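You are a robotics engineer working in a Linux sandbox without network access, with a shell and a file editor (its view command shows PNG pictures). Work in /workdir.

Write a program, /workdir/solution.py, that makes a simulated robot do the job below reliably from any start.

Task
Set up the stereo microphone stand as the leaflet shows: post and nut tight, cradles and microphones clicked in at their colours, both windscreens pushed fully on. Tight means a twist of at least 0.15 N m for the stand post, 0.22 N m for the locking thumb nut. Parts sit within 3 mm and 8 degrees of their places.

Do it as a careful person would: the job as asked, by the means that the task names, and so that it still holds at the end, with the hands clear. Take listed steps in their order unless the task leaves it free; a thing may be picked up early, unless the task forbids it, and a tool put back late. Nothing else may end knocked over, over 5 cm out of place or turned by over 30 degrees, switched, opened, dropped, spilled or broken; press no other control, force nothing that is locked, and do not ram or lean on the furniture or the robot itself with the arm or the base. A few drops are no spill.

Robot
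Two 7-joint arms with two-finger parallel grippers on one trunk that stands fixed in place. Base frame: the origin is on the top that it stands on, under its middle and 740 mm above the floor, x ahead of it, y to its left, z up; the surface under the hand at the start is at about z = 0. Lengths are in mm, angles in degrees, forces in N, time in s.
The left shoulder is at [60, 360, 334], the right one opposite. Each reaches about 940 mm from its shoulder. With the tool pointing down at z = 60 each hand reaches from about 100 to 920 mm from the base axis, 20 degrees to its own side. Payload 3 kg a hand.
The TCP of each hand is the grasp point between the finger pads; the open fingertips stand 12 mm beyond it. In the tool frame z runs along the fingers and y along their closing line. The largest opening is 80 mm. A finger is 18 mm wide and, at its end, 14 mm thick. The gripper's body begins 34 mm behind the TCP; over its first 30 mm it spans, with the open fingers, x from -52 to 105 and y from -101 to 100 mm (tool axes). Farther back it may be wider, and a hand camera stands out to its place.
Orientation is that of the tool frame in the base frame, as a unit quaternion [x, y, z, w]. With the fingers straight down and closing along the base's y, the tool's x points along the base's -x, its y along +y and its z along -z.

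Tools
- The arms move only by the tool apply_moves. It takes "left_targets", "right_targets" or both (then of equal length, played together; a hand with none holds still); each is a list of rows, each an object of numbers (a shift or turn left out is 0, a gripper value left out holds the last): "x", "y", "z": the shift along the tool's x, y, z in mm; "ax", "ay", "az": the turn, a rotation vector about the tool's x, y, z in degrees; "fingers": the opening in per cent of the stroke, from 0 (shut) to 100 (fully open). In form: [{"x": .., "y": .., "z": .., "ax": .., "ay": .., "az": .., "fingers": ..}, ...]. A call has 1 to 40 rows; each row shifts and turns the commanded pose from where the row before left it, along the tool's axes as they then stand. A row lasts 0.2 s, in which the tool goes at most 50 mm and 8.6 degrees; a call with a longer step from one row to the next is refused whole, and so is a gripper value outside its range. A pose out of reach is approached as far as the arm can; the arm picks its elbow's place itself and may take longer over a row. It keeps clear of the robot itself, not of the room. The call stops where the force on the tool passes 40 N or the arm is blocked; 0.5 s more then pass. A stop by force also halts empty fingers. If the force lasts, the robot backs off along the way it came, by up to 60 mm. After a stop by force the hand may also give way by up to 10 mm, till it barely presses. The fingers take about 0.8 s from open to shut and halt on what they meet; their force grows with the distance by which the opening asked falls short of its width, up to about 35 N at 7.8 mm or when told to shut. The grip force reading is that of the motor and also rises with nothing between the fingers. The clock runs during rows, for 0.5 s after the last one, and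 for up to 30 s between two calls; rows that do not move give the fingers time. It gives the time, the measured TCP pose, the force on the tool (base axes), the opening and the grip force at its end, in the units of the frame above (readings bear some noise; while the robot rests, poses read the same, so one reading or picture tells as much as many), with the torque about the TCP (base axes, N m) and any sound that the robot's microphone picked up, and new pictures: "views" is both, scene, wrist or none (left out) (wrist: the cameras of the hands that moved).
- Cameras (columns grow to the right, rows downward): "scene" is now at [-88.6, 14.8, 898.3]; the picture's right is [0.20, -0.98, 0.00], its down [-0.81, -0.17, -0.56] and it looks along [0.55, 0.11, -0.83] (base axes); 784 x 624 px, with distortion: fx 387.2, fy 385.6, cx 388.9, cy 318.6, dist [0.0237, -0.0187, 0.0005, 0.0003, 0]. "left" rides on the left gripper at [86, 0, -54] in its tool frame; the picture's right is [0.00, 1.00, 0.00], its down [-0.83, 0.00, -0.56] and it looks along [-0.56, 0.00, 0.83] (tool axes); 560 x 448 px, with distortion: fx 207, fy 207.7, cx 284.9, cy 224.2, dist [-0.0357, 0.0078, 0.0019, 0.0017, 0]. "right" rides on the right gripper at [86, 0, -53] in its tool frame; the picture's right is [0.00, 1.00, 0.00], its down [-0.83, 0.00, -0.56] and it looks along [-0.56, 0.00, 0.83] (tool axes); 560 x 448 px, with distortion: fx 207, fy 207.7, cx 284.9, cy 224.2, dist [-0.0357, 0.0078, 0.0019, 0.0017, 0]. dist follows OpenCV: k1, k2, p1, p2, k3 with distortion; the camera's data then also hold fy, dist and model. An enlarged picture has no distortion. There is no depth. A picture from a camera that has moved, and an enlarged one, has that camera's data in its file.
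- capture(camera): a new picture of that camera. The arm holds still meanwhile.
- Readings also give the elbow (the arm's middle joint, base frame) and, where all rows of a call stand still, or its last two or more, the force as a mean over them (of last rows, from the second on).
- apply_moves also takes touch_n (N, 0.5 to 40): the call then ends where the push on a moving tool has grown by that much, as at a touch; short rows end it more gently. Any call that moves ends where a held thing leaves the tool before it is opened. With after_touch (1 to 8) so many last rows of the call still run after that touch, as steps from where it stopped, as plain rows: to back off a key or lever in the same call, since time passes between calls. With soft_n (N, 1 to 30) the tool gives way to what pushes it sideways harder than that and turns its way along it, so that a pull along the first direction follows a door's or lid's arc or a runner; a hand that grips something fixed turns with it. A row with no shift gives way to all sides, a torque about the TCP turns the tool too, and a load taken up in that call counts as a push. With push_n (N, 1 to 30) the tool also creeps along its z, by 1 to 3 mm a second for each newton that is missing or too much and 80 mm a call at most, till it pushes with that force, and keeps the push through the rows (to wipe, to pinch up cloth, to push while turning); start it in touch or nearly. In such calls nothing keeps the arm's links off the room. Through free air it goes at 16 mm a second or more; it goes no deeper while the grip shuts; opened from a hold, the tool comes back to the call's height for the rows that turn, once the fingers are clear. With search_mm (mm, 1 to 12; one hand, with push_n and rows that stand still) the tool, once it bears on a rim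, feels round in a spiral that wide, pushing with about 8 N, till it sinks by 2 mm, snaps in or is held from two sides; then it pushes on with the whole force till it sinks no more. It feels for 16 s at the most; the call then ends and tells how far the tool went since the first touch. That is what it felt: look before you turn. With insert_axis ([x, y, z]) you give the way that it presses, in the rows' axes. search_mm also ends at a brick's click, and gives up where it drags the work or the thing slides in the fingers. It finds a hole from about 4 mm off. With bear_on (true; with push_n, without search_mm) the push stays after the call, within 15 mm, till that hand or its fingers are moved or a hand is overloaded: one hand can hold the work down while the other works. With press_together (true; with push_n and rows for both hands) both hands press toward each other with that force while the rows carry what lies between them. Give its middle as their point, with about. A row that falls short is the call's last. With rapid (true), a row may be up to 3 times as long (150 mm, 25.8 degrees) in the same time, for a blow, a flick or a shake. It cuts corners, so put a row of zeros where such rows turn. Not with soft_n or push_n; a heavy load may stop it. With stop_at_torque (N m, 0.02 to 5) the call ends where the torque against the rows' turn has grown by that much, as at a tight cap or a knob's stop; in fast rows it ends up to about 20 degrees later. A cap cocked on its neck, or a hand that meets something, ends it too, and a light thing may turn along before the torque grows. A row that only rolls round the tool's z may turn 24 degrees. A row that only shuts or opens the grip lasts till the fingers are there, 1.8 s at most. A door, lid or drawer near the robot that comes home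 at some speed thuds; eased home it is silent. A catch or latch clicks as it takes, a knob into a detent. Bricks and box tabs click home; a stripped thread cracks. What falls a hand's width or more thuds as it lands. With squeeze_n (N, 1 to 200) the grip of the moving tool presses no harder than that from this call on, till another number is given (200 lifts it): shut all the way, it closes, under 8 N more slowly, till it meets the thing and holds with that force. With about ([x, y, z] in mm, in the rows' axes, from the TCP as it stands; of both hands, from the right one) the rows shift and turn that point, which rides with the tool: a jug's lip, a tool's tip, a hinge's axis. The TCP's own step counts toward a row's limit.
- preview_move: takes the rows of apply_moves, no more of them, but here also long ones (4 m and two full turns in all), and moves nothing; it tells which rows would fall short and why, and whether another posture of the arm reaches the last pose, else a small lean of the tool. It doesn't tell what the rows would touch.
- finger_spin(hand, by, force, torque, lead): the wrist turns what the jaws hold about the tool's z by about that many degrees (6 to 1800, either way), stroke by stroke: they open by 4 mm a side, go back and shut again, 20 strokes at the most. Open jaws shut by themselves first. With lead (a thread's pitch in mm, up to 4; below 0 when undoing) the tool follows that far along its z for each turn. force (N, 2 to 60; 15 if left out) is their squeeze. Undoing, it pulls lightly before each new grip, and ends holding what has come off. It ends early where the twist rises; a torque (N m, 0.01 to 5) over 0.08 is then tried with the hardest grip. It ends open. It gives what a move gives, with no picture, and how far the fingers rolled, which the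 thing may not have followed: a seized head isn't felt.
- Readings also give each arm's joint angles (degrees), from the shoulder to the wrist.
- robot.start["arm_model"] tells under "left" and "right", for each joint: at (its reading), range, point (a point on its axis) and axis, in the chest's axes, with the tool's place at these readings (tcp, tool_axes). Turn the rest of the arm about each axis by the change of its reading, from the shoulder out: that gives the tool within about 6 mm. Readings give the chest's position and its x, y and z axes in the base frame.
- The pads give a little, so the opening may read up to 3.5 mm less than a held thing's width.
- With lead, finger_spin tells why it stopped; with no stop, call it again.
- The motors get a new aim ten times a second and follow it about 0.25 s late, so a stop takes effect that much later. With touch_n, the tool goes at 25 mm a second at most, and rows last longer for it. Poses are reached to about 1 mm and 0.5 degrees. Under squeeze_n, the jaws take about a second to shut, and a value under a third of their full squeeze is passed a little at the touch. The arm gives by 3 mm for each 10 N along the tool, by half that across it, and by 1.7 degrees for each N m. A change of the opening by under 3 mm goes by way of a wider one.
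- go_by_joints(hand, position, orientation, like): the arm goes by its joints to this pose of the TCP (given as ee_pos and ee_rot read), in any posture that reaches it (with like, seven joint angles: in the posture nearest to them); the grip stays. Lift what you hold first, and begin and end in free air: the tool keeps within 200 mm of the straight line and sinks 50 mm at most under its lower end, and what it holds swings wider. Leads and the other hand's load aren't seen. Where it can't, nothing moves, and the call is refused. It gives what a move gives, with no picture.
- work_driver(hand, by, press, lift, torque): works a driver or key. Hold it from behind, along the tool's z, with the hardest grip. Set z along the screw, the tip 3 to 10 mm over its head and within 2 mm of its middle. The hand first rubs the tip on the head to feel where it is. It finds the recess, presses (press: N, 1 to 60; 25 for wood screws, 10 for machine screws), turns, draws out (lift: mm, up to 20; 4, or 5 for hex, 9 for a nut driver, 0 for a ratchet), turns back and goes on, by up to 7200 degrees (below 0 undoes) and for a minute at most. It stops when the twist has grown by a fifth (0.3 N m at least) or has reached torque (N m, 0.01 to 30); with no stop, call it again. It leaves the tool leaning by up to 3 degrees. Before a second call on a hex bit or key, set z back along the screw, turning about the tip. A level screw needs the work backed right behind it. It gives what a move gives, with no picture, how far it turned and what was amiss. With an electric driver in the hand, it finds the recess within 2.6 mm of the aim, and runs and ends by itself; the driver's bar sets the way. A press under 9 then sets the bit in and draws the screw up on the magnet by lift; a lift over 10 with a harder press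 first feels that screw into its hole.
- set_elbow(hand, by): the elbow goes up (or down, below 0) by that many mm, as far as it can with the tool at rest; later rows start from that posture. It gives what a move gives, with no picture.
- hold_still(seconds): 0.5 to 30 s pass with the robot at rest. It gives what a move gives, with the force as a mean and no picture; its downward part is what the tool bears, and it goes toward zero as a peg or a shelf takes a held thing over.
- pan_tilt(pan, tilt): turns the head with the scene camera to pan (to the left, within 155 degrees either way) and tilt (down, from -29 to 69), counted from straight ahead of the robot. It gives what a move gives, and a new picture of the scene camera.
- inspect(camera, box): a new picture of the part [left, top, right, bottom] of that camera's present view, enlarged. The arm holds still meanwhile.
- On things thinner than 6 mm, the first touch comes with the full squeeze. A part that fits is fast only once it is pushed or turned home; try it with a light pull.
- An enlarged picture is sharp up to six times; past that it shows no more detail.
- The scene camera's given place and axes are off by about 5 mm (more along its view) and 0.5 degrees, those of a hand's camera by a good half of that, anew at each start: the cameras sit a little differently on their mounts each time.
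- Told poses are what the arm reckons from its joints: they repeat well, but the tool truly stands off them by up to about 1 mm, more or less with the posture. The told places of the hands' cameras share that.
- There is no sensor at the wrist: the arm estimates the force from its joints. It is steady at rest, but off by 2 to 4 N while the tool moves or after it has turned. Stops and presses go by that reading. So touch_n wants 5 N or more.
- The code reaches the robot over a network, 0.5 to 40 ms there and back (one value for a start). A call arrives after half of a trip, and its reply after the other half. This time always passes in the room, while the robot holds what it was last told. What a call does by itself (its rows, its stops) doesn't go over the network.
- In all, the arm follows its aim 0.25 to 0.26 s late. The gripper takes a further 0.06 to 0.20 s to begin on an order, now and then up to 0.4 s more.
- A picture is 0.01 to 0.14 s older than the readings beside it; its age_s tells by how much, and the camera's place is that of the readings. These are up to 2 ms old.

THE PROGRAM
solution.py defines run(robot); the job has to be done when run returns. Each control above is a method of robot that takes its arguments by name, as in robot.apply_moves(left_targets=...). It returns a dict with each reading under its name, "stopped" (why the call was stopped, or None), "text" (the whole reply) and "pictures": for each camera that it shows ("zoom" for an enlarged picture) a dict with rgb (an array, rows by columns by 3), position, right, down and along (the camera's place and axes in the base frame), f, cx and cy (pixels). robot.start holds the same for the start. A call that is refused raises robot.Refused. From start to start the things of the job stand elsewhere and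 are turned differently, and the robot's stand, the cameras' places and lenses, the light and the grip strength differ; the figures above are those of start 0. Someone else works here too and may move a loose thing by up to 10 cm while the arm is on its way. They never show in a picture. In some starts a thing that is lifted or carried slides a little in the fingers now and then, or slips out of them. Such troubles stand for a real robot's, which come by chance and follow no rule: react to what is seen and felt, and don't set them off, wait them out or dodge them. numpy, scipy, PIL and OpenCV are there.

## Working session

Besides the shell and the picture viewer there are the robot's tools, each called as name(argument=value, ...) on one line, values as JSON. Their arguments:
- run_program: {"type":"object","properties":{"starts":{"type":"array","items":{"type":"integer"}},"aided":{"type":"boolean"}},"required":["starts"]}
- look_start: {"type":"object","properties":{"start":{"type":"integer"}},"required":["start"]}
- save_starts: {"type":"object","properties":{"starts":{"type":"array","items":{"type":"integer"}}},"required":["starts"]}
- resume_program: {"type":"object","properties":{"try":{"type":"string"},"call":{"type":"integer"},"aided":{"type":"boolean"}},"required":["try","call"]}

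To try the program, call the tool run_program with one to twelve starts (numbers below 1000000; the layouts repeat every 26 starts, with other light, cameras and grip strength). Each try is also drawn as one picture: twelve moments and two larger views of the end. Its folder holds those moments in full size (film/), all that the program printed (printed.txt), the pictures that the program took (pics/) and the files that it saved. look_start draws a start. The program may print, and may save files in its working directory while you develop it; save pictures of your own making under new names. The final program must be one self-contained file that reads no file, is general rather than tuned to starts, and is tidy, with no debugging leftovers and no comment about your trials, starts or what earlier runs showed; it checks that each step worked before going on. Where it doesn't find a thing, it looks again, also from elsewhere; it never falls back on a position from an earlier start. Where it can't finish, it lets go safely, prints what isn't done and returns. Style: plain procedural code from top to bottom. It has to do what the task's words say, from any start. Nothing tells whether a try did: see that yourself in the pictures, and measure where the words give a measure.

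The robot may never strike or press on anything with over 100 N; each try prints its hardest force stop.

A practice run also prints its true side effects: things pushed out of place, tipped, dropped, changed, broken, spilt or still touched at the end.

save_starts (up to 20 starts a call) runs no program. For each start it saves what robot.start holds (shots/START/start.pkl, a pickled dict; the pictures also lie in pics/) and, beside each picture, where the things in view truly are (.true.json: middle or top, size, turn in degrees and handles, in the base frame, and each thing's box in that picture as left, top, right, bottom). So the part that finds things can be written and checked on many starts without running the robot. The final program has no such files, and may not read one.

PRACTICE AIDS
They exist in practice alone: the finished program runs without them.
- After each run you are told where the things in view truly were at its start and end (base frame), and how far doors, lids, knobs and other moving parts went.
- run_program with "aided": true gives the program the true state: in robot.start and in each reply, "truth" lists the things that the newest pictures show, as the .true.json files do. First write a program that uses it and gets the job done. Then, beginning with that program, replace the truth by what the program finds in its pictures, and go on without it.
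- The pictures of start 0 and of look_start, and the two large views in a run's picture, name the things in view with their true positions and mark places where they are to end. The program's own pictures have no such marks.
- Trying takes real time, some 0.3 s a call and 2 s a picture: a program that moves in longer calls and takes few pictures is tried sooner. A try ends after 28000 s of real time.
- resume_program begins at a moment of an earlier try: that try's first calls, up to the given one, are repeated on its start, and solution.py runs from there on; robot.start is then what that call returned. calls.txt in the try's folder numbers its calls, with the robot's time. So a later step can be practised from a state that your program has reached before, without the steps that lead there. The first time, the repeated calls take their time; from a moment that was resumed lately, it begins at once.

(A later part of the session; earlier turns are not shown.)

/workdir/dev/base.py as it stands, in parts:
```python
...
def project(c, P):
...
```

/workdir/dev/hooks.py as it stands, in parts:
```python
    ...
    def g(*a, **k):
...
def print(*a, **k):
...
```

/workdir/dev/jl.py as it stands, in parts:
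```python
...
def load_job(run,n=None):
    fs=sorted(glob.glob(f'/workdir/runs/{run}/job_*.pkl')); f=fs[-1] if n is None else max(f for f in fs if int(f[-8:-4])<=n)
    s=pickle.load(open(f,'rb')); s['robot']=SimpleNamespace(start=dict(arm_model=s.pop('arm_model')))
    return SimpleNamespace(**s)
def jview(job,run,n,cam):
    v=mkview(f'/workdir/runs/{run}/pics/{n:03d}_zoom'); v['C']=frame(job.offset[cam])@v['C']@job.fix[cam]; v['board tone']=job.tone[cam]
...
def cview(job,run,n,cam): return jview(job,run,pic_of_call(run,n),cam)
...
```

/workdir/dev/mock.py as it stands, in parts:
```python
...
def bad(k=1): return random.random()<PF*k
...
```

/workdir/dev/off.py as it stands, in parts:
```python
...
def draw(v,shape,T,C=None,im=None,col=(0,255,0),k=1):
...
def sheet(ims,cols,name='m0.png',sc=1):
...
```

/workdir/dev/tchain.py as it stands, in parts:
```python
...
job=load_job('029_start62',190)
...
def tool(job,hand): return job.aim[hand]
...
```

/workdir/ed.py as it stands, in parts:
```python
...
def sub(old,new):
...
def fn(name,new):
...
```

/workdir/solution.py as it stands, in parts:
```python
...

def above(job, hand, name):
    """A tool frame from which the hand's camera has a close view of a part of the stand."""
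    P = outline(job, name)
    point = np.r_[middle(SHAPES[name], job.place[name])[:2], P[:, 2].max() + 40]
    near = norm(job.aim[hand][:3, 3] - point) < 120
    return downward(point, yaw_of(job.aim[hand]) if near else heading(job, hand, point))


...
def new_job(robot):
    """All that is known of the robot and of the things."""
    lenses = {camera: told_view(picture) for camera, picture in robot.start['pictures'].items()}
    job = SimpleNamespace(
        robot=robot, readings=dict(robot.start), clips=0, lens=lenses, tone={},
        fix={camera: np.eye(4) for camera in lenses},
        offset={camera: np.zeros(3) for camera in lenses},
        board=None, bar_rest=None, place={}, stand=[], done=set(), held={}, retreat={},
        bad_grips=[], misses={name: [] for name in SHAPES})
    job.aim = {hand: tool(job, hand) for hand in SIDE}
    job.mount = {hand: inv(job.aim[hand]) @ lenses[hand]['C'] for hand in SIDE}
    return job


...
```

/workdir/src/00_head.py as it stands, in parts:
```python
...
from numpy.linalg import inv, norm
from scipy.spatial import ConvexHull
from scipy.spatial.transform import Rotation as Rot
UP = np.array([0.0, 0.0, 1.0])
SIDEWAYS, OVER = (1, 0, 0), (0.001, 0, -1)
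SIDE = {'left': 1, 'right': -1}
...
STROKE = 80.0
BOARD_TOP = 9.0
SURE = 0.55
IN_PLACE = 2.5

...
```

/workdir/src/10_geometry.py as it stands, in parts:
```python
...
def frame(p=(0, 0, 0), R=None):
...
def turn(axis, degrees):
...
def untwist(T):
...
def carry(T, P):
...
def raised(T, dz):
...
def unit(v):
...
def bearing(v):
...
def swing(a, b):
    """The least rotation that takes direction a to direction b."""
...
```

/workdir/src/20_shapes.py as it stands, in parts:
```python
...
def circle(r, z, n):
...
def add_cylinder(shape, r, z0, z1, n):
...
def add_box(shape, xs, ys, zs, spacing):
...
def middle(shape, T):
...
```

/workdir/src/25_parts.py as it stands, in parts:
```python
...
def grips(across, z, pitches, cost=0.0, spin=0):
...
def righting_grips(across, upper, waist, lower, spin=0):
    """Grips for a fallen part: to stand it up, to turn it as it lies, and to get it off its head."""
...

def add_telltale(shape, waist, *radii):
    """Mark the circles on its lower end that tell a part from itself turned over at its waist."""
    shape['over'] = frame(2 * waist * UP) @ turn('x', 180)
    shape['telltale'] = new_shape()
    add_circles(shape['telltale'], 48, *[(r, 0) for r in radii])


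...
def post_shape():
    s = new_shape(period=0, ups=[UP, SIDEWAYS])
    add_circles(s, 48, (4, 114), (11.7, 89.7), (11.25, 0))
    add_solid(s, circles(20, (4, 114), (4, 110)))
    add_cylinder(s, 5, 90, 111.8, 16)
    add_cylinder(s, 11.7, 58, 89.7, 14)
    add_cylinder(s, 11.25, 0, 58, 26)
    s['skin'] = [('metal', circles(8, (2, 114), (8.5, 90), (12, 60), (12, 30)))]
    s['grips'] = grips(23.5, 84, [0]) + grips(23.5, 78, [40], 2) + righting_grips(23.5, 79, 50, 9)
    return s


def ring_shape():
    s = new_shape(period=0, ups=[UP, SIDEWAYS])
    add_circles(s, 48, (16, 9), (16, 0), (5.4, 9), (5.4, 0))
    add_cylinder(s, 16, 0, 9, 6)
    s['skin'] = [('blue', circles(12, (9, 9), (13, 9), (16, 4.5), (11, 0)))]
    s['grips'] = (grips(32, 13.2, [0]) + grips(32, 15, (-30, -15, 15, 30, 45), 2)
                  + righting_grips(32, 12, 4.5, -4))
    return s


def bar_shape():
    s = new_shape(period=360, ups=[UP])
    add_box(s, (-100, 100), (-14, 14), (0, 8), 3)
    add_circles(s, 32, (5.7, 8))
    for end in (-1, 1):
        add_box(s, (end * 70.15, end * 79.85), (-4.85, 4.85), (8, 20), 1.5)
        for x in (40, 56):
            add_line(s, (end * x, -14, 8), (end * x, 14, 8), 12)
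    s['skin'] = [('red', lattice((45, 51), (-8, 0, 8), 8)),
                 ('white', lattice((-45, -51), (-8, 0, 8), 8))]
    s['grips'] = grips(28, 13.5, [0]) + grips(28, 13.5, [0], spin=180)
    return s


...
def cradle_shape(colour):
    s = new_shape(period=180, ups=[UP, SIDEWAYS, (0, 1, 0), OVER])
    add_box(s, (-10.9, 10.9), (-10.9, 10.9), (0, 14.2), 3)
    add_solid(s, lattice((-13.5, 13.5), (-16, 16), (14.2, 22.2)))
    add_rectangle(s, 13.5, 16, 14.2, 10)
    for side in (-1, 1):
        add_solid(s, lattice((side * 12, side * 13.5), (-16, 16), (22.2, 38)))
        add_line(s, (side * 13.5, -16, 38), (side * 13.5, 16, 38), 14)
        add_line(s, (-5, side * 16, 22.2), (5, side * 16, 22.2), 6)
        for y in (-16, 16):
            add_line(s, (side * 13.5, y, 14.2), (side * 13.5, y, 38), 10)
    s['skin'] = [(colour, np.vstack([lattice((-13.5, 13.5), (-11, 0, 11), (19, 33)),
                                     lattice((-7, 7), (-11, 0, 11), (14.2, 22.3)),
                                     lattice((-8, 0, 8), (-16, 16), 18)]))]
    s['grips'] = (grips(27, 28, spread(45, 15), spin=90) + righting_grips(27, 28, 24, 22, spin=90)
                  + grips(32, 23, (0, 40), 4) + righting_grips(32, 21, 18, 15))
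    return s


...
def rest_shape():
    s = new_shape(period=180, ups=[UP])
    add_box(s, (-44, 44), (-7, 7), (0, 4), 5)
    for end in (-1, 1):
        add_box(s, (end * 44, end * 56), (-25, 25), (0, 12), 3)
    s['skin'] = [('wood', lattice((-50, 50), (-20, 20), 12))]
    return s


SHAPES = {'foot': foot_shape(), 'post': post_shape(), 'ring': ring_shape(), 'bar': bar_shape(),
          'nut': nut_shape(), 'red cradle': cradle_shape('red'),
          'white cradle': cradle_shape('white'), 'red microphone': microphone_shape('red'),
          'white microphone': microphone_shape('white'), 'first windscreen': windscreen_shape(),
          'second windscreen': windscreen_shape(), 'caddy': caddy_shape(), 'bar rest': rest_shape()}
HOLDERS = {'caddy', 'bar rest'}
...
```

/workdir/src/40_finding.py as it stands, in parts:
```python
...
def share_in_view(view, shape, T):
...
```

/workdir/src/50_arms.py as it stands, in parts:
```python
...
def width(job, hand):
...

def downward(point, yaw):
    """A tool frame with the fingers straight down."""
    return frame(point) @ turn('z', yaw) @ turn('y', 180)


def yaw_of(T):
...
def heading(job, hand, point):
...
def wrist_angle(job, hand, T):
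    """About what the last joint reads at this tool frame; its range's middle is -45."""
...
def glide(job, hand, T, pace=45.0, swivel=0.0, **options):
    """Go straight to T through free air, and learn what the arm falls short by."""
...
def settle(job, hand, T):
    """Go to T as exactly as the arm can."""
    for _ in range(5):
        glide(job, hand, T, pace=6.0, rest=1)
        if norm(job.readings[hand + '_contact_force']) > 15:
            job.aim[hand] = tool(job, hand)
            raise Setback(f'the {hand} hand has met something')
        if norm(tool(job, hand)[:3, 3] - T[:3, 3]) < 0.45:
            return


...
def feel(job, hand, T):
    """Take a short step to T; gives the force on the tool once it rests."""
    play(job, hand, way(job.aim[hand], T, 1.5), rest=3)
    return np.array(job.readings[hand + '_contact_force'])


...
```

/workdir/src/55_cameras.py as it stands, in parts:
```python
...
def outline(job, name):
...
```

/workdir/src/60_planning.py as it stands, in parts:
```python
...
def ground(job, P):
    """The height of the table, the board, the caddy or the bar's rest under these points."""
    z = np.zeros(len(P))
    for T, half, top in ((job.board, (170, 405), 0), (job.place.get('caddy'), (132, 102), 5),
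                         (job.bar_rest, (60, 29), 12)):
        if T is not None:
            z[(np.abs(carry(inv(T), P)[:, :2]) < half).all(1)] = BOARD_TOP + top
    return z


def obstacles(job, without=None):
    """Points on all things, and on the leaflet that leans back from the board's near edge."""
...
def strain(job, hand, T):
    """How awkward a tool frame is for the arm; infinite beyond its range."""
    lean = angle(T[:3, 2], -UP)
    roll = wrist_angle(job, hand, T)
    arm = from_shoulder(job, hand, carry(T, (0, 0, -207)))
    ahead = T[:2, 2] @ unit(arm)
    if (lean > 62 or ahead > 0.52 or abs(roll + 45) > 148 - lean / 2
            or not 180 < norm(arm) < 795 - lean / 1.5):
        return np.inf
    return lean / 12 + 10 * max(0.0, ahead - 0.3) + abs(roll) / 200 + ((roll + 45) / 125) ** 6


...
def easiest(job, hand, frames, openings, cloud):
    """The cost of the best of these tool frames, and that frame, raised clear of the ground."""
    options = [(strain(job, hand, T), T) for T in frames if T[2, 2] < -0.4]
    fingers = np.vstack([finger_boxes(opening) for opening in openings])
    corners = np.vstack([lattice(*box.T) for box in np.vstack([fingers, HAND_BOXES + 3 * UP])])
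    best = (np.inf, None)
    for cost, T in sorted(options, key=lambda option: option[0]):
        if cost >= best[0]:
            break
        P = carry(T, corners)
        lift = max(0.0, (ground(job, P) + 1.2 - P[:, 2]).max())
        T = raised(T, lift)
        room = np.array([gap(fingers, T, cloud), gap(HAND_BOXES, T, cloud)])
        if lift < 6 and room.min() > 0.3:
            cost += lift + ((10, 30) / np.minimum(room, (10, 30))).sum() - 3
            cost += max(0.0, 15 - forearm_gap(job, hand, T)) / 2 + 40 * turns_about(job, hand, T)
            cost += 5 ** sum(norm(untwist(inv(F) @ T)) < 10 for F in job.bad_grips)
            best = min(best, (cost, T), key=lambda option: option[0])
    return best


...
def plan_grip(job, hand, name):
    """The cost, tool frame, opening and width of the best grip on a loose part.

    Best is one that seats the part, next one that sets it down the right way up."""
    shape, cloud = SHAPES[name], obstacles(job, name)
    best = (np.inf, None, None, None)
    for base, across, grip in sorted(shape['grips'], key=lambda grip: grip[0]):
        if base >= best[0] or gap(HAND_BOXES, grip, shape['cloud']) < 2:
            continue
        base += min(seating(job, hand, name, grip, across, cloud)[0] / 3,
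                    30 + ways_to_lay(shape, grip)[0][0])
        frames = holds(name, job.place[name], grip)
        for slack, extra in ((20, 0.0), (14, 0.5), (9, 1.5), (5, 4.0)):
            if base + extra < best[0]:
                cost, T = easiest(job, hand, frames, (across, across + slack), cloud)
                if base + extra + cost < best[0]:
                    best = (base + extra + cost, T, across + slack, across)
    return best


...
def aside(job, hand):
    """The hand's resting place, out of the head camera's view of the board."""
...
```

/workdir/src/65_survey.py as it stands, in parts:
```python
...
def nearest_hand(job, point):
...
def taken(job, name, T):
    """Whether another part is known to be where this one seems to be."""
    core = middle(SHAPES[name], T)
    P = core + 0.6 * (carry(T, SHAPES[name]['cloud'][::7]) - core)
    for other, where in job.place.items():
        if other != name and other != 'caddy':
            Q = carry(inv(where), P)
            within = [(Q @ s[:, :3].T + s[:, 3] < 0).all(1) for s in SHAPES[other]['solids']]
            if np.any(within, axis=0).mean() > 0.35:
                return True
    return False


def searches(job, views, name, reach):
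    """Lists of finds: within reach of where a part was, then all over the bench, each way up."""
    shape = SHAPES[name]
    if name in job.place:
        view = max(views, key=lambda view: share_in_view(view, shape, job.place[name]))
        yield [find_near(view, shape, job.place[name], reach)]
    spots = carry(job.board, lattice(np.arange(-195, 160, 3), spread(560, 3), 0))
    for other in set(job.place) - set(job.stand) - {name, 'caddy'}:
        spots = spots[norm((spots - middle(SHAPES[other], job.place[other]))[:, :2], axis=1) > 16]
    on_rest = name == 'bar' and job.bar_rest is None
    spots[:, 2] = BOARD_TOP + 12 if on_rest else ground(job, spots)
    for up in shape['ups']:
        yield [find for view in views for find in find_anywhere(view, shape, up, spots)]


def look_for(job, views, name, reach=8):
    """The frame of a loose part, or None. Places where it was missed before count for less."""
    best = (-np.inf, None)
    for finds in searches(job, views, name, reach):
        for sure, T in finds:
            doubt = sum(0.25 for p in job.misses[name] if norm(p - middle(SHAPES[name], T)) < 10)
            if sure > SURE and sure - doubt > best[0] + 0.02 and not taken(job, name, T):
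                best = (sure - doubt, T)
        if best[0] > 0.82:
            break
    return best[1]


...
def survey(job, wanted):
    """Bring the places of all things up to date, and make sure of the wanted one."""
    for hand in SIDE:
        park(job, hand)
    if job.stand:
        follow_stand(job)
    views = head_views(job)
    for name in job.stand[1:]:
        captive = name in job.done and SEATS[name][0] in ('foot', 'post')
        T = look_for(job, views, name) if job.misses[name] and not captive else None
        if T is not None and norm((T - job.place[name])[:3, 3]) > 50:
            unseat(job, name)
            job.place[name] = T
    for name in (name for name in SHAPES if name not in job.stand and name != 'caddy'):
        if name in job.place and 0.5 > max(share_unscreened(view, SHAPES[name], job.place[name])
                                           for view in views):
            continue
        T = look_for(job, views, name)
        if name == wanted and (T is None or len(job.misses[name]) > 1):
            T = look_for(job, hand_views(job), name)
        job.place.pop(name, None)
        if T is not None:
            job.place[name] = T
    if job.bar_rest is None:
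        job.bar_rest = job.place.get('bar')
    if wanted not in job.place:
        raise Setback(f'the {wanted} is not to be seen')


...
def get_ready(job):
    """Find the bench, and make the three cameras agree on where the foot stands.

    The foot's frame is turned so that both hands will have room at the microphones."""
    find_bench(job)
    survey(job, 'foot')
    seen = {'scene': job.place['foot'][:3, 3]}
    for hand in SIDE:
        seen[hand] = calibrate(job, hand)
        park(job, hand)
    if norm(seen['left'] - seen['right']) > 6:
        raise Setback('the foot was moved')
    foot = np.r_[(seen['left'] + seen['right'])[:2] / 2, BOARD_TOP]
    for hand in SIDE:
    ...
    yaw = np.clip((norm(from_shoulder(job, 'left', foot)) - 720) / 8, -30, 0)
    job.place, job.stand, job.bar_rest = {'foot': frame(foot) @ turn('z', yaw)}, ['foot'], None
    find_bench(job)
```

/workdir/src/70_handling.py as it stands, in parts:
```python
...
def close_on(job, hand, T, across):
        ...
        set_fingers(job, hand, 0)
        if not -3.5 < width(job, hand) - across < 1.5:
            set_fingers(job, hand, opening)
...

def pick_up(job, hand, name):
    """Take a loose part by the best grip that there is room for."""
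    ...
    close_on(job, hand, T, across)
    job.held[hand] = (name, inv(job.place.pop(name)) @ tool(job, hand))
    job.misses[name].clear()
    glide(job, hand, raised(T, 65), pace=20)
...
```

View /workdir/m0.png

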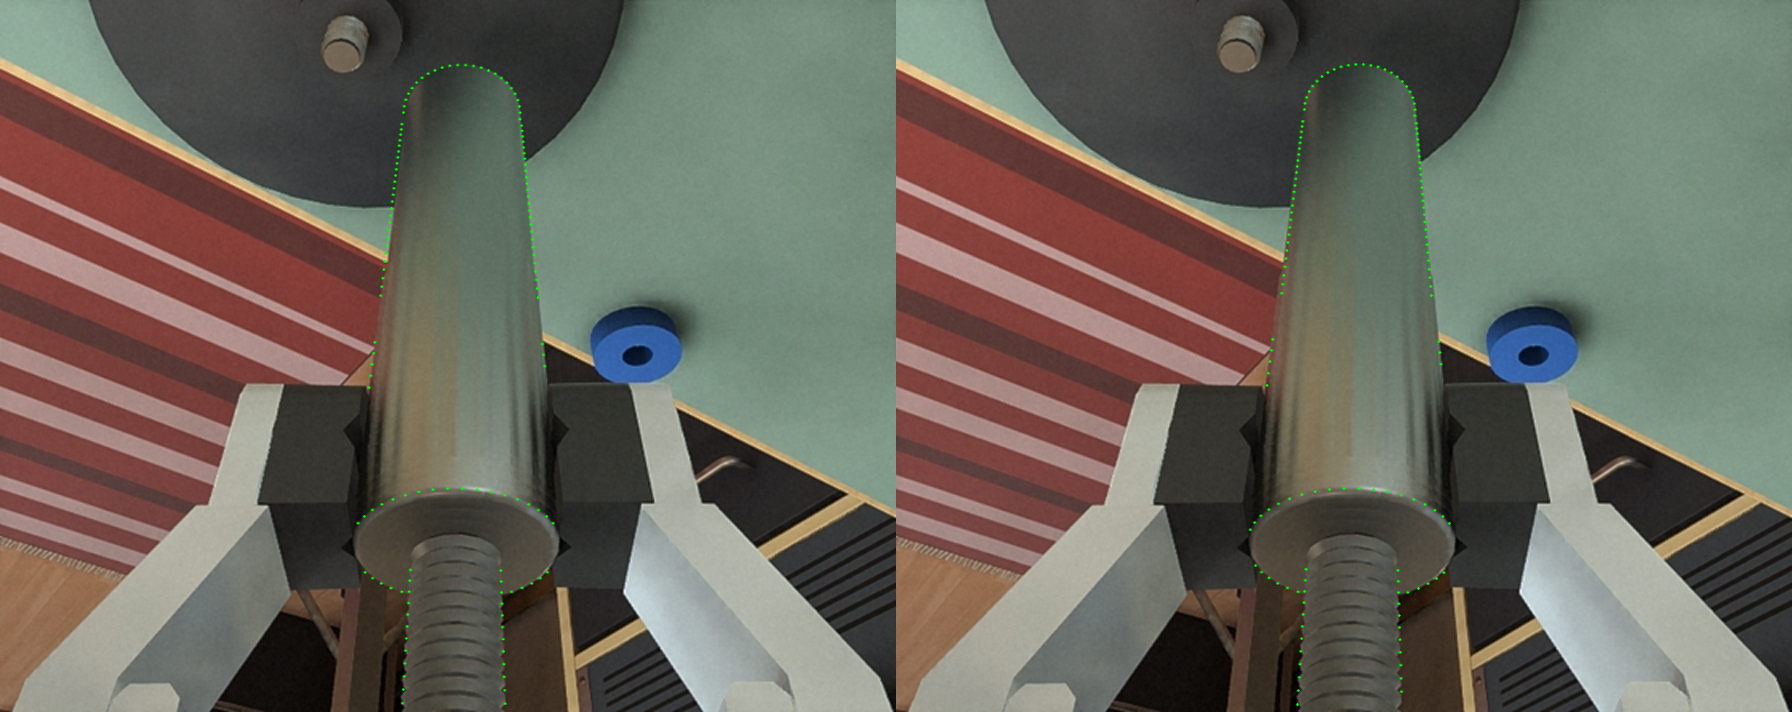

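```bash
cd /workdir; cat > /tmp/e2.py <<'E'
from ed import *
sub('''(4, 114), (11.7, 89.7), (11.25, 0))''','''(4, 114), (11.5, 89.8), (11.5, 0.1))''')
sub('''    add_cylinder(s, 11.7, 58, 89.7, 14)
    add_cylinder(s, 11.25, 0, 58, 26)
''','''    add_cylinder(s, 11.55, 0, 89.8, 40)
''')
sub("grips(23.5, 84, [0]) + grips(23.5, 78, [40], 2) + righting_grips(23.5, 79, 50, 9)","grips(23, 84, [0]) + grips(23, 78, [40], 2) + righting_grips(23, 79, 50, 9)")
sub("add_box(s, (-44, 44), (-7, 7), (0, 4), 5)","add_box(s, (-44, 44), (-9, 9), (0, 3), 5)")
sub("ups=[UP, SIDEWAYS, (0, 1, 0), OVER]","ups=[UP, SIDEWAYS, (0, 1, 0), (0, 0.94, 0.34), OVER]")
sub("grips(32, 13.2, [0])","grips(32, 14, [0])")
sub("""    s['grips'] = grips(28, 13.5, [0]) + grips(28, 13.5, [0], spin=180)
""","""    s['grips'] = [(cost, across, frame((x, 0, 0)) @ G) for x in (0, -25, 25) for spin in (0, 180)
                  for cost, across, G in grips(28, 13.5, [0], abs(x) * 4, spin)]
""")
sub('''def add_telltale(''','''def askew_grips(shape):
    """Grips for a tight spot: they come in askew, and the part turns true as the fingers shut."""
    return [(cost + 120 + abs(yaw) + abs(roll), across + abs(yaw) / 2.5 + abs(roll) / 5,
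             G @ turn('z', yaw) @ turn('x', roll) @ frame(abs(roll) / 4 * UP))
            for cost, across, G in shape['grips']
            for yaw, roll in product((-25, 0, 25), (-14, 0, 14)) if yaw or roll]


def add_telltale(''')
sub('''    """The height of the table, the board, the caddy or the bar's rest under these points."""''','''    """The height of the table, the board or the caddy under these points."""''')
sub('''(132, 102), 5),
                         (job.bar_rest, (60, 29), 12)):''','''(132, 102), 5)):''')
sub('''    ahead = T[:2, 2] @ unit(arm)
    if (lean > 62 or ahead > 0.52 or abs(roll + 45) > 148 - lean / 2
''','''    ahead, across = (turn('z', -bearing(arm)) @ T)[:2, 2]
    if (lean > 62 or ahead > 0.52 or abs(roll + 45) > 148 - lean / 2 - 50 * abs(across)
''')
sub("in sorted(shape['grips'], key=lambda grip: grip[0]):","in sorted(shape['grips'] + askew_grips(shape), key=lambda g: g[0]):")
sub("        if other != name and other != 'caddy':","        if other != name and other not in HOLDERS:")
sub('''    for other in set(job.place) - set(job.stand) - {name, 'caddy'}:
        spots = spots[norm((spots - middle(SHAPES[other], job.place[other]))[:, :2], axis=1) > 16]
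    on_rest = name == 'bar' and job.bar_rest is None
    spots[:, 2] = BOARD_TOP + 12 if on_rest else ground(job, spots)
''','''    for other in set(job.place) - set(job.stand) - HOLDERS - {name}:
        spots = spots[KDTree(outline(job, other)[:, :2]).query(spots[:, :2], 1, 0, 2, 4)[0] > 4]
    spots[:, 2] = ground(job, spots)
    if name == 'bar':
        rest = job.place['bar rest'][:3, 3] if 'bar rest' in job.place else spots
        spots[norm(spots - rest, axis=1) < 85, 2] = BOARD_TOP + REST_HEIGHT
''')
sub("from scipy.spatial import ConvexHull","from scipy.spatial import ConvexHull, KDTree")
sub("BOARD_TOP = 9.0\n","BOARD_TOP = 9.0\nREST_HEIGHT = 12.0\n")
sub("(-25, 25), (0, 12), 3)","(-25, 25), (0, REST_HEIGHT), 3)")
sub("(-20, 20), 12))]","(-20, 20), REST_HEIGHT))]")
sub("def look_for(job, views, name, reach=8):","def look_for(job, views, name, reach=8, enough=0.82):")
sub("middle(SHAPES[name], T)) < 10)","middle(SHAPES[name], T)) < 25)")
sub("        if best[0] > 0.82:","        if best[0] > enough:")
sub("if name not in job.stand and name != 'caddy'):","if name not in job.stand and name not in HOLDERS):")
sub('''        T = look_for(job, views, name)
        if name == wanted''','''        T = look_for(job, views, name, enough=0.8 if name == wanted else 0.68)
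        if name == wanted''')
sub('''    if job.bar_rest is None:
        job.bar_rest = job.place.get('bar')
''','''    if 'bar' in job.place:
        job.place.setdefault('bar rest', raised(job.place['bar'], -REST_HEIGHT))
''')
sub("job.place, job.stand, job.bar_rest = {'foot': frame(foot) @ turn('z', yaw)}, ['foot'], None","job.place, job.stand = {'foot': frame(foot) @ turn('z', yaw)}, ['foot']")
sub("board=None, bar_rest=None, place={}, stand=[], done=set(), held={}, retreat={},\n        bad_grips=[], misses","board=None, place={}, stand=[], done=set(), held={}, retreat={}, bad_grips=[],\n        misses")
sub("ground(job, P) + 1.2 - P[:, 2]","ground(job, P) + 2 - P[:, 2]")
sub("        if lift < 6 and","        if lift < 6.5 and")
sub('''    for _ in range(5):
        glide(job, hand, T, pace=6.0, rest=1)
        if norm(job.readings[hand + '_contact_force']) > 15:''','''    idle = force_on(job, hand)
    for _ in range(5):
        glide(job, hand, T, pace=6.0, rest=1)
        if norm(force_on(job, hand) - idle) > 13:''')
sub('''    return np.array(job.readings[hand + '_contact_force'])
''','''    return force_on(job, hand)
''')
sub('''def downward(''','''def force_on(job, hand):
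    return np.array(job.readings[hand + '_contact_force'])


def downward(''')
sub("        if not -3.5 < width(job, hand) - across < 1.5:","        if not 0.55 * across < width(job, hand) < across + 1.5:")
sub("    job.held[hand] = (name, inv(job.place.pop(name)) @ tool(job, hand))\n","    job.held[hand] = (name, squared(shape, inv(job.place.pop(name)) @ tool(job, hand)))\n")
sub('''def pick_up(''','''def squared(shape, grip):
    """The grip once the fingers have pressed the part's flanks flat against their pads."""
    flank = unit(grip[:3, 1] * (1, 1, 0))
    flank = flank.round() if shape['period'] else flank
    return frame(grip[:3, 3], (swing(grip[:3, 1], flank) @ grip)[:3, :3])


def pick_up(''')
fn('above','''def above(job, hand, name):
    """A tool frame from which the hand's camera has a close view of a part of the stand."""
    P = outline(job, name)
    point = np.r_[middle(SHAPES[name], job.place[name])[:2], P[:, 2].max() + 40]
    T = downward(point, yaw_of(job.aim[hand]))
    handy = norm(job.aim[hand][:3, 3] - point) < 120 and abs(wrist_angle(job, hand, T) + 45) < 152
    return T if handy else downward(point, heading(job, hand, point))''')
E
PYTHONPATH=/workdir python3 /tmp/e2.py; grep -n bar_rest src/* dev/*.py | cut -c1-140; cat dev/tchain.py
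```

```text
dev/mock.py:62:for k in ('readings','lens','tone','fix','offset','board','bar_rest','aim','mount'): setattr(job,k,state[k])
dev/tplan.py:13:    t=g('caddy'); job.place['caddy']=frame(np.r_[t['centre'][:2],9])@turn('z',t['yaw']-90); job.board=job.place['caddy']@fra
exec(open('/workdir/dev/jl.py').read())
job=load_job('029_start62',190)
def travel(job,hand,T,**k): job.aim[hand]=T
def feed(job,hand,T,*a): job.aim[hand]=T
def tool(job,hand): return job.aim[hand]
def let_go(job,hand): job.aim[hand]=raised(job.aim[hand],150)
for name,hand,p in (('nut','left',(600,200,9)),('red cradle','left',(600,200,9)),('post','right',(600,200,9)),('first windscreen','right',(470,-300,9)),('ring','left',(600,200,9))):
  if name=='post': hand='left'
  for up in SHAPES[name]['ups'][1:]:
    for yaw in (10,170):
        job=load_job('029_start62',190); 
        if 'wind' in name:
            for k in ('red cradle','white cradle','red microphone','white microphone'): job.place[k]=seat_of(job,k); job.stand.append(k)
        if name in job.stand:
            for k in job.stand[job.stand.index(name):]: job.place.pop(k)
            job.stand=job.stand[:job.stand.index(name)]
        R=turn('z',yaw)@swing(up,UP); job.place[name]=frame(p-np.r_[middle(SHAPES[name],R)[:2],carry(R,SHAPES[name]['cloud'])[:,2].min()])@R
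        o=[]
        for i in range(4):
            c,T,op,ac=plan_grip(job,hand,name)
            if T is None: o.append('NONE'); break
            job.readings[hand+'_gripper_width']=ac; job.held[hand]=(name,inv(job.place.pop(name))@T); job.aim[hand]=raised(T,65)
            o.append(f'pick {c:.0f} lean{angle(T[:3,2],-UP):.0f} r{wrist_angle(job,hand,T):.0f}')
            if seating(job,hand,name,job.held[hand][1],ac,obstacles(job))[1] is not None: o.append('OK'); break
            put_aside(job,hand); T=job.aim[hand]; P=job.place[name]; t=angle(P[:3,2],UP); o.append(f'lay lean{angle(T[:3,2],-UP):.0f} r{wrist_angle(job,hand,T):.0f} tilt{t:.0f}')
            pv=frame(middle(SHAPES[name],P)); want=UP if t<45 else unit(P[:3,2]*(1,1,0)) if t<135 else -UP
            P=pv@swing(P[:3,2],want)@inv(pv)@P; job.place[name]=raised(P,9-carry(P,SHAPES[name]['cloud'])[:,2].min())
        print(name[-6:],up[1:],yaw,'; '.join(o))
```

```bash
cd /workdir; sed -i "s/'board','bar_rest','aim'/'board','aim'/" dev/mock.py; python3 - <<'E'
s=open('/workdir/dev/jl.py').read()
s=s.replace("    return SimpleNamespace(**s)\n","    if s.get('bar_rest') is not None: s['place']['bar rest']=raised(s['bar_rest'],-12)\n    return SimpleNamespace(**s)\n")
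open('/workdir/dev/jl.py','w').write(s)
E
cat > dev/tcover.py <<'E'
exec(open('/workdir/dev/jl.py').read())
import sys,collections
def job_at(run,name):
    n=[int(l[1:].split()[0]) for l in open(f'runs/{run}/log.txt') if '===== '+name in l][0]
    n2=[int(l[1:].split()[0]) for l in open(f'runs/{run}/log.txt') if '===== ring' in l][0]
    job=load_job(run,max(n,n2))
    if name=='post': job.stand.remove('post'); job.place['post']=job.place['caddy']@frame((-90,60,5))
    for h in SIDE: job.aim[h]=aside(job,h)
    return job
rng=np.random.default_rng(0)
for name,sig in (('bar',12),('red cradle',45),('nut',45),('ring',45),('red microphone',30),('first windscreen',35),('post',50)):
    C=collections.Counter(); t0=time.time(); bad=[]
    for run in ('029_start61','029_start65','029_start71'):
        job=job_at(run,name); sh=SHAPES[name]; T0=job.place[name]; k=0
        while k<10:
            up=sh['ups'][rng.integers(len(sh['ups']))] if name!='post' else SIDEWAYS
            R=turn('z',rng.uniform(0,360))@swing(up,UP); p=middle(sh,T0)+np.r_[rng.normal(0,sig,2),0]
            if name=='bar': T=frame(np.r_[rng.normal(0,sig,2),0])@T0@turn('z',rng.normal(0,8))
            else:
                T=frame(p-middle(sh,R))@R; P=carry(T,sh['cloud']); T=raised(T,(ground(job,P)-P[:,2]).max())
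                if KDTree(obstacles(job,name)).query(carry(T,sh['cloud'][sh['cloud']@np.array(up)>(sh['cloud']@np.array(up)).min()+3]))[0].min()<2.5: continue
            job.place[name]=T; k+=1
            hand='right' if 'wind' in name else nearest_hand(job,p)
            c,G,_,_=plan_grip(job,hand,name)
            if G is None: C['none']+=1; bad.append(carry(inv(job.board),p)[:2].round().astype(int).tolist())
            elif c<100: C['plain']+=1
            else:
                g=inv(T)@G; d=untwist(inv(squared(sh,g))@g); C['yaw'*(abs(d[5])>5).item()+'roll'*(abs(d[3])>5).item() or 'shift']+=1
    print(name,dict(C),bad,round(time.time()-t0))
E
python3 dev/tcover.py; python3 dev/tchain.py
```

```text
bar {'plain': 18, 'yaw': 7, 'shift': 1, 'none': 1, 'yawroll': 2, 'roll': 1} [[-87, 236]] 2
red cradle {'none': 7, 'plain': 21, 'yaw': 1, 'roll': 1} [[-47, 214], [-73, 218], [17, 116], [-34, 91], [-69, 96], [-15, 109], [-54, 88]] 7
nut {'none': 4, 'plain': 26} [[-31, 197], [192, 71], [96, 92], [113, 144]] 5
ring {'plain': 26, 'none': 4} [[-146, 90], [-253, 65], [-61, 82], [-225, 94]] 13
nut (0, 0) 10 pick 62 lean0 r27; lay lean0 r-180 tilt90; pick 38 lean52 r0; lay lean30 r-90 tilt8; pick 0 lean0 r-0; OK
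nut (0, 0) 170 pick 38 lean52 r6; lay lean30 r-90 tilt8; pick 0 lean0 r-0; OK
nut (0, -1) 10 pick 68 lean52 r-4; lay lean30 r0 tilt98; pick 38 lean52 r0; lay lean30 r-90 tilt8; pick 0 lean0 r-0; OK
nut (0, -1) 170 pick 68 lean52 r7; lay lean30 r0 tilt98; pick 38 lean52 r0; lay lean30 r-90 tilt8; pick 0 lean0 r-0; OK
cradle (0, 0) 10 pick 56 lean0 r26; lay lean20 r-150 tilt70; pick 40 lean52 r30; lay lean30 r-30 tilt8; pick 1 lean0 r-120; OK
cradle (0, 0) 170 pick 40 lean52 r6; lay lean30 r-30 tilt8; pick 1 lean0 r-120; OK
cradle (1, 0) 10 pick 56 lean0 r-63; lay lean20 r0 tilt70; pick 36 lean45 r0; lay lean35 r-60 tilt10; pick 0 lean0 r-60; OK
cradle (1, 0) 170 pick 56 lean0 r-84; lay lean20 r-150 tilt70; pick 36 lean45 r30; lay lean35 r-60 tilt10; pick 0 lean0 r-60; OK
cradle (0.94, 0.34) 10 pick 42 lean25 r-63; lay lean35 r-60 tilt10; pick 0 lean0 r-60; OK
cradle (0.94, 0.34) 170 pick 33 lean25 r-84; lay lean45 r0 tilt0; pick 0 lean0 r0; OK
cradle (0, -1) 10 pick 67 lean52 r27; lay lean30 r-30 tilt98; pick 44 lean52 r-30; lay lean30 r-30 tilt8; pick 1 lean0 r-120; OK
cradle (0, -1) 170 pick 67 lean52 r7; lay lean30 r-30 tilt98; pick 44 lean52 r-30; lay lean30 r-30 tilt8; pick 1 lean0 r-120; OK
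post (0, 0) 10 pick 65 lean0 r26; lay lean0 r-180 tilt90; pick 42 lean52 r0; lay lean35 r-60 tilt3; pick 0 lean0 r-0; OK
post (0, 0) 170 pick 42 lean52 r6; lay lean35 r-60 tilt3; pick 0 lean0 r-0; OK
screen [0. 1.] 10 pick 36 lean52 r-17; lay lean20 r-30 tilt72; pick 4 lean15 r-30; OK
screen [0. 1.] 170 pick 35 lean52 r48; lay lean20 r-30 tilt72; pick 4 lean15 r-30; OK
screen (0, -1) 10 pick 36 lean52 r-17; lay lean20 r30 tilt108; pick 203 lean18 r6; lay lean15 r30 tilt82; pick 11 lean19 r-126; OK
screen (0, -1) 170 pick 36 lean52 r48; lay lean20 r30 tilt108; pick 203 lean18 r6; lay lean15 r30 tilt82; pick 11 lean19 r-126; OK
ring (0, 0) 10 pick 62 lean0 r27; lay lean0 r-180 tilt90; pick 38 lean52 r0; lay lean25 r0 tilt13; pick 0 lean0 r0; OK
ring (0, 0) 170 pick 38 lean52 r6; lay lean25 r0 tilt13; pick 0 lean0 r0; OKTraceback (most recent call last):
  File "/workdir/dev/tcover.py", line 14, in <module>
    job=job_at(run,name); sh=SHAPES[name]; T0=job.place[name]; k=0
                                              ~~~~~~~~~^^^^^^
KeyError: 'red microphone'
```

```bash
cd /workdir; python3 - <<'E'
s=open('/workdir/dev/tcover.py').read()
s=s.replace("    for h in SIDE: job.aim","    if name not in job.place: job.place[name]=load_job(run,n2).place[name]\n    for h in SIDE: job.aim")
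s=s.replace("bad.append(carry(inv(job.board),p)[:2].round().astype(int).tolist())","pic(job,name,p,up)")
s=s.replace("rng=np","""ims=[]
def pic(job,name,p,up):
    im=np.full((240,240,3),255,np.uint8)
    for P,own in ((obstacles(job,name),0),(outline(job,name),1)):
        P=P[np.argsort(P[:,2])]
        for q in P:
            u,v=int(120-(q[1]-p[1])*.9),int(120-(q[0]-p[0])*.9)
            if 0<=u<240 and 0<=v<240: cv2.circle(im,(u,v),1,(0,0,255) if own else (int(255-min(q[2]*1.5,255)),int(min(q[2]*1.5,200)),0),-1)
    cv2.putText(im,name[-6:]+str(tuple(np.round(up,1).tolist())),(3,12),0,.4,(0,0,0)); im[-1]=0; im[:,-1]=0; ims.append(im)
rng=np""")
s+="sheet(ims,7)\n"
open('/workdir/dev/tcover.py','w').write(s)
E
python3 dev/tcover.py
```

```text
bar {'plain': 18, 'yaw': 7, 'shift': 1, 'none': 1, 'yawroll': 2, 'roll': 1} [] 2
red cradle {'none': 7, 'plain': 21, 'yaw': 1, 'roll': 1} [] 8
nut {'none': 4, 'plain': 26} [] 5
ring {'plain': 26, 'none': 4} [] 12Traceback (most recent call last):
  File "/workdir/dev/tcover.py", line 24, in <module>
    job=job_at(run,name); sh=SHAPES[name]; T0=job.place[name]; k=0
  File "/workdir/dev/tcover.py", line 8, in job_at
    if name not in job.place: job.place[name]=load_job(run,n2).place[name]
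                                              ~~~~~~~~~~~~~~~~~~~~~~^^^^^^
KeyError: 'red microphone'
```

View /workdir/m0.png

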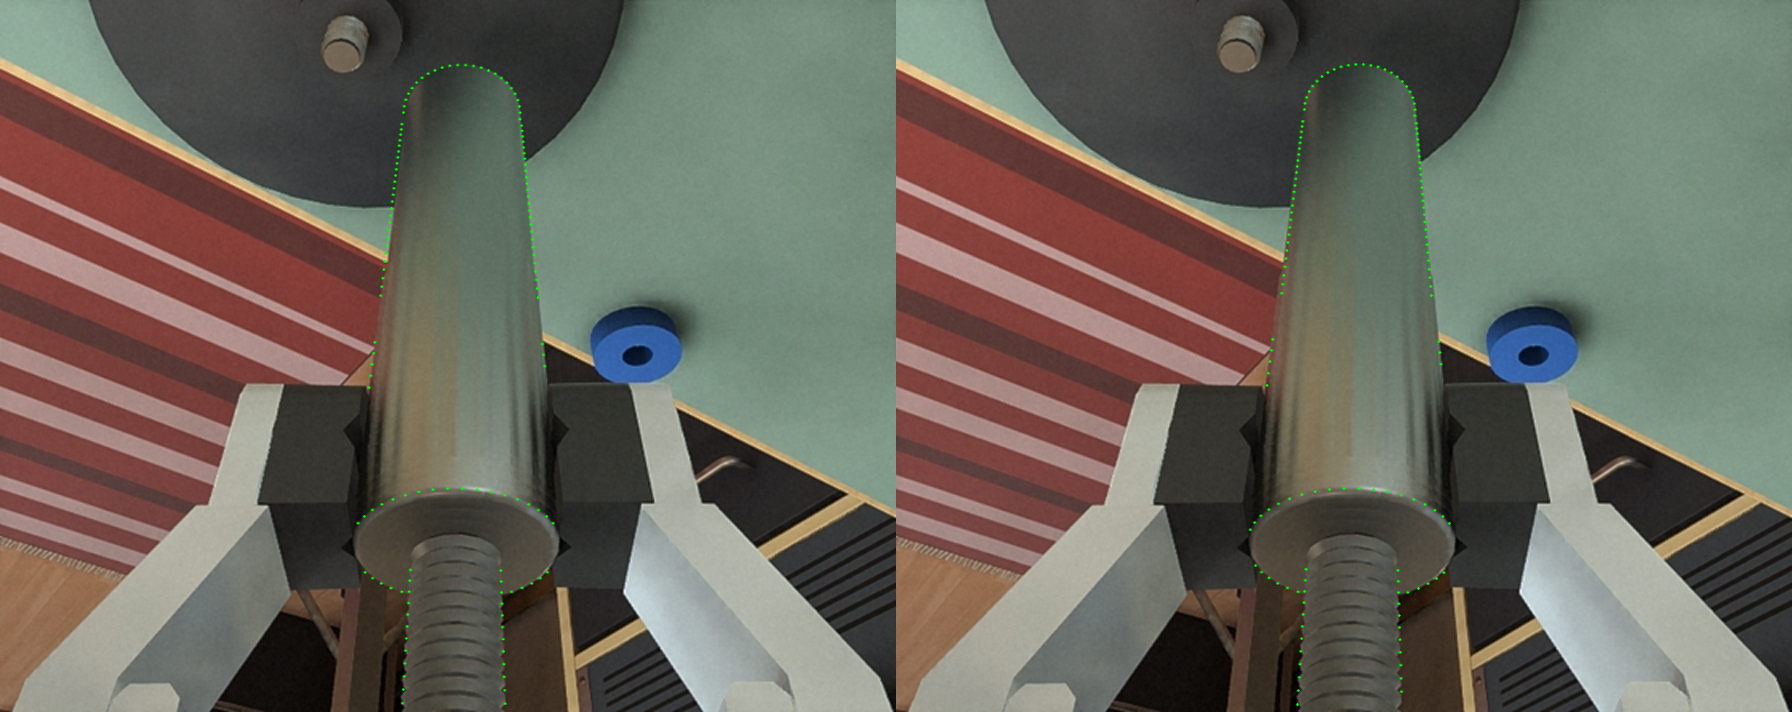

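```bash
cd /workdir; for s in 61 62 63 64 65 66 67 68 69 70 71 72; do echo $s $(grep "afresh.*None" runs/029_start$s/log.txt | awk '{print $4,$5}' | sort | uniq -c); done; grep "red microphone" runs/029_start61/log.txt | head -8 | cut -c1-150;  grep "red microphone" runs/029_start65/log.txt | head -4 | cut -c1-150; for s in 73 74 75 76 77 78 79 80 81 82 83 84; do echo $s $(awk '/DROP/{exit} 1' runs/030_start$s/log.txt | grep "afresh.*None" | awk '{print $1,$4,$5}' | sort | uniq -c); done
```

```text
61
62 7 red cradle
63
64
65 7 red microphone
66
67 1 second windscreen
68
69 12 nut None
70 12 red cradle
71
72 1 second windscreen
[8 5s]   afresh red microphone [ 568.  -292.3   23.9] z[-1.    0.03  0.  ] xb-1.7 [0.94, 0.34, 0.26] 5.9s
[40 80s]   afresh red microphone [ 559.6 -293.2   23.8] z[-1.    0.03  0.01] xb-1.7 [0.92, 0.33, 0.22] 5.4s
[271 563s] ===== red microphone real 1485
[279 571s]   near red microphone 0.75 [ 563.1 -296.    22.2] z[-1.    0.03 -0.  ] xb178.8 moved [ 3.8 -2.9 -1.6]
[279 571s]   plan red microphone right 6.3 [ 597.1 -296.9   27.2] z[ 0. -0. -1.] xb178.5 (40, 20) 1.5s
[281 574s]   plan red microphone right 5.3 [ 534.2 -295.7   27.3] z[-0.01  0.   -1.  ] xb178.8 (40, 20) 1.1s
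[291 587s]   close red microphone 1 0.88 [516.   22.5 216.5] z[-0.44 -0.9  -0.01] xb-121.8 d [ 0.1  0.5  0.  -0.  -0.6  0.1] 0.2s
[306 603s]   close red microphone 2 0.76 [541.7   9.3 179.1] z[-0.44 -0.9   0.01] xb72.5 d [ 0.6 -0.5 -0.9 -0.4  0.2  0.1] 0.4s
[9 7s]   afresh red microphone [ 681.5 -203.5   18.8] z[-0.06  1.    0.  ] xb-86.6 [0.85, 0.24, 0.24, 0.17] 5.3s
[41 83s]   afresh red microphone None [0.51, 0.34, 0.27, 0.24, 0.22] 5.6s
[75 241s]   afresh red microphone None [0.49, 0.35, 0.22, 0.2, 0.18] 7.0s
[113 294s]   afresh red microphone None [0.51, 0.35, 0.21, 0.21, 0.19] 6.3s
73
74 1 [40 second windscreen 1 [8 second windscreen
75 1 [8 second windscreen
76
77
78 1 [40 second windscreen
79 1 [8 white microphone
80
81 1 [40 red cradle 1 [82 red cradle
82
83
84
```

```bash
cd /workdir; cat > dev/t1.py <<'E'
exec(open('/workdir/dev/jl.py').read())
ims=[]
for run,n,name in (('029_start65',41,'red microphone'),('030_start74',40,'second windscreen'),('030_start78',40,'second windscreen'),('030_start81',40,'red cradle'),('029_start67',41,'second windscreen')):
    n=[int(l[1:].split()[0]) for l in open(f'runs/{run}/log.txt') if f'afresh {name} None' in l and int(l[1:].split()[0])>20]
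    if not n: continue
    n=n[0]
    job=load_job(run,n); vs=[cview(job,run,k,'scene') for k in (n-2,n-1,n)]; print(run,name,[l[:120] for l in open(f'runs/{run}/log.txt') if f'afresh {name}' in l][:4])
    finds=sorted(next(searches(job,vs,name,8)),key=lambda f:-f[0])[:3]; print([(round(float(s),2),middle(SHAPES[name],T).round()) for s,T in finds])
    T=finds[0][1]; v=max(vs,key=lambda v:share_in_view(v,SHAPES[name],T)); im=None
    for s,T2 in finds[:2]: im=draw(v,SHAPES[name],T2,k=2,im=im)
    u=(project(v,middle(SHAPES[name],T))*2).astype(int); im=np.pad(im,((220,220),(220,220),(0,0))); ims.append(im[u[1]:u[1]+440,u[0]:u[0]+440])
sheet(ims,4)
E
python3 dev/t1.py; grep "red microphone" runs/029_start65/log.txt | sed -n '8,13p' | cut -c1-150
```

```text
029_start65 red microphone ['[9 7s]   afresh red microphone [ 681.5 -203.5   18.8] z[-0.06  1.    0.  ] xb-86.6 [0.85, 0.24, 0.24, 0.17] 5.3s\n', '[41 83s]   afresh red microphone None [0.51, 0.34, 0.27, 0.24, 0.22] 5.6s\n', '[75 241s]   afresh red microphone None [0.49, 0.35, 0.22, 0.2, 0.18] 7.0s\n', '[113 294s]   afresh red microphone None [0.51, 0.35, 0.21, 0.21, 0.19] 6.3s\n']
[(0.51, array([ 694., -193.,   19.])), (0.24, array([507., 217.,  19.])), (0.24, array([507., 217.,  19.]))]
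030_start74 second windscreen ['[8 5s]   afresh second windscreen None [0.5, 0.46, 0.44, 0.44, 0.44] 9.1s\n', '[40 80s]   afresh second windscreen None [0.53, 0.46, 0.43, 0.42, 0.41] 8.9s\n', '[85 192s]   afresh second windscreen [ 387.5 -158.    31.8] z[1. 0. 0.] xb179.7 [0.86, 0.48, 0.44, 0.44, 0.4] 7.7s\n']
[(0.91, array([ 411., -218.,   32.])), (0.53, array([ 407., -156.,   32.])), (0.5, array([393., 313.,  27.]))]
030_start78 second windscreen ['[8 6s]   afresh second windscreen [ 384.5 -207.8   31.8] z[1. 0. 0.] xb179.9 [0.91, 0.45, 0.44, 0.42, 0.39] 8.4s\n', '[40 83s]   afresh second windscreen None [0.46, 0.44, 0.44, 0.4, 0.4] 7.8s\n', '[59 138s]   afresh second windscreen [ 386.  -152.    31.8] z[ 1.   -0.05  0.  ] xb178.2 [0.91, 0.44, 0.41, 0.39, 0.39] ']
[(0.9, array([ 411., -215.,   32.])), (0.46, array([500., 111.,  27.])), (0.44, array([394., 217.,  27.]))]
030_start81 red cradle ['[8 5s]   afresh red cradle [483.1 227.    9. ] z[-0. -0.  1.] xb-88.0 [0.61, 0.56, 0.4, 0.39, 0.37] 9.1s\n', '[40 81s]   afresh red cradle None [0.47, 0.46, 0.4, 0.34, 0.33] 7.8s\n', '[82 254s]   afresh red cradle None [0.48, 0.44, 0.4, 0.36, 0.36] 8.2s\n', '[104 294s]   afresh red cradle None [0.48, 0.47, 0.38, 0.36, 0.34] 8.8s\n']
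[(0.46, array([492., 222.,  28.])), (0.31, array([ 603., -375.,   28.])), (0.23, array([392., 299.,  28.]))]
[254 590s] ===== red microphone real 1613
[260 595s]   afresh red microphone None [0.51, 0.4] 6.1s
[282 625s]   afresh red microphone [ 693.6 -196.3   16.9] z[-0.07  1.    0.01] xb-86.2 [0.89, 0.88, 0.26, 0.18, 0.04] 11.4s
[284 640s]   near red microphone 0.93 [ 693.  -196.5   17.3] z[-0.07  1.    0.01] xb-86.2 moved [-0.6 -0.2  0.4]
[284 640s]   plan red microphone right 11.0 [ 695.  -225.5   22.3] z[-0.    0.01 -1.  ] xb94.0 (29, 20) 1.3s
[286 644s]   plan red microphone right 9.6 [ 694.5 -225.4   22.3] z[-0.    0.01 -1.  ] xb93.8 (29, 20) 1.2s
```

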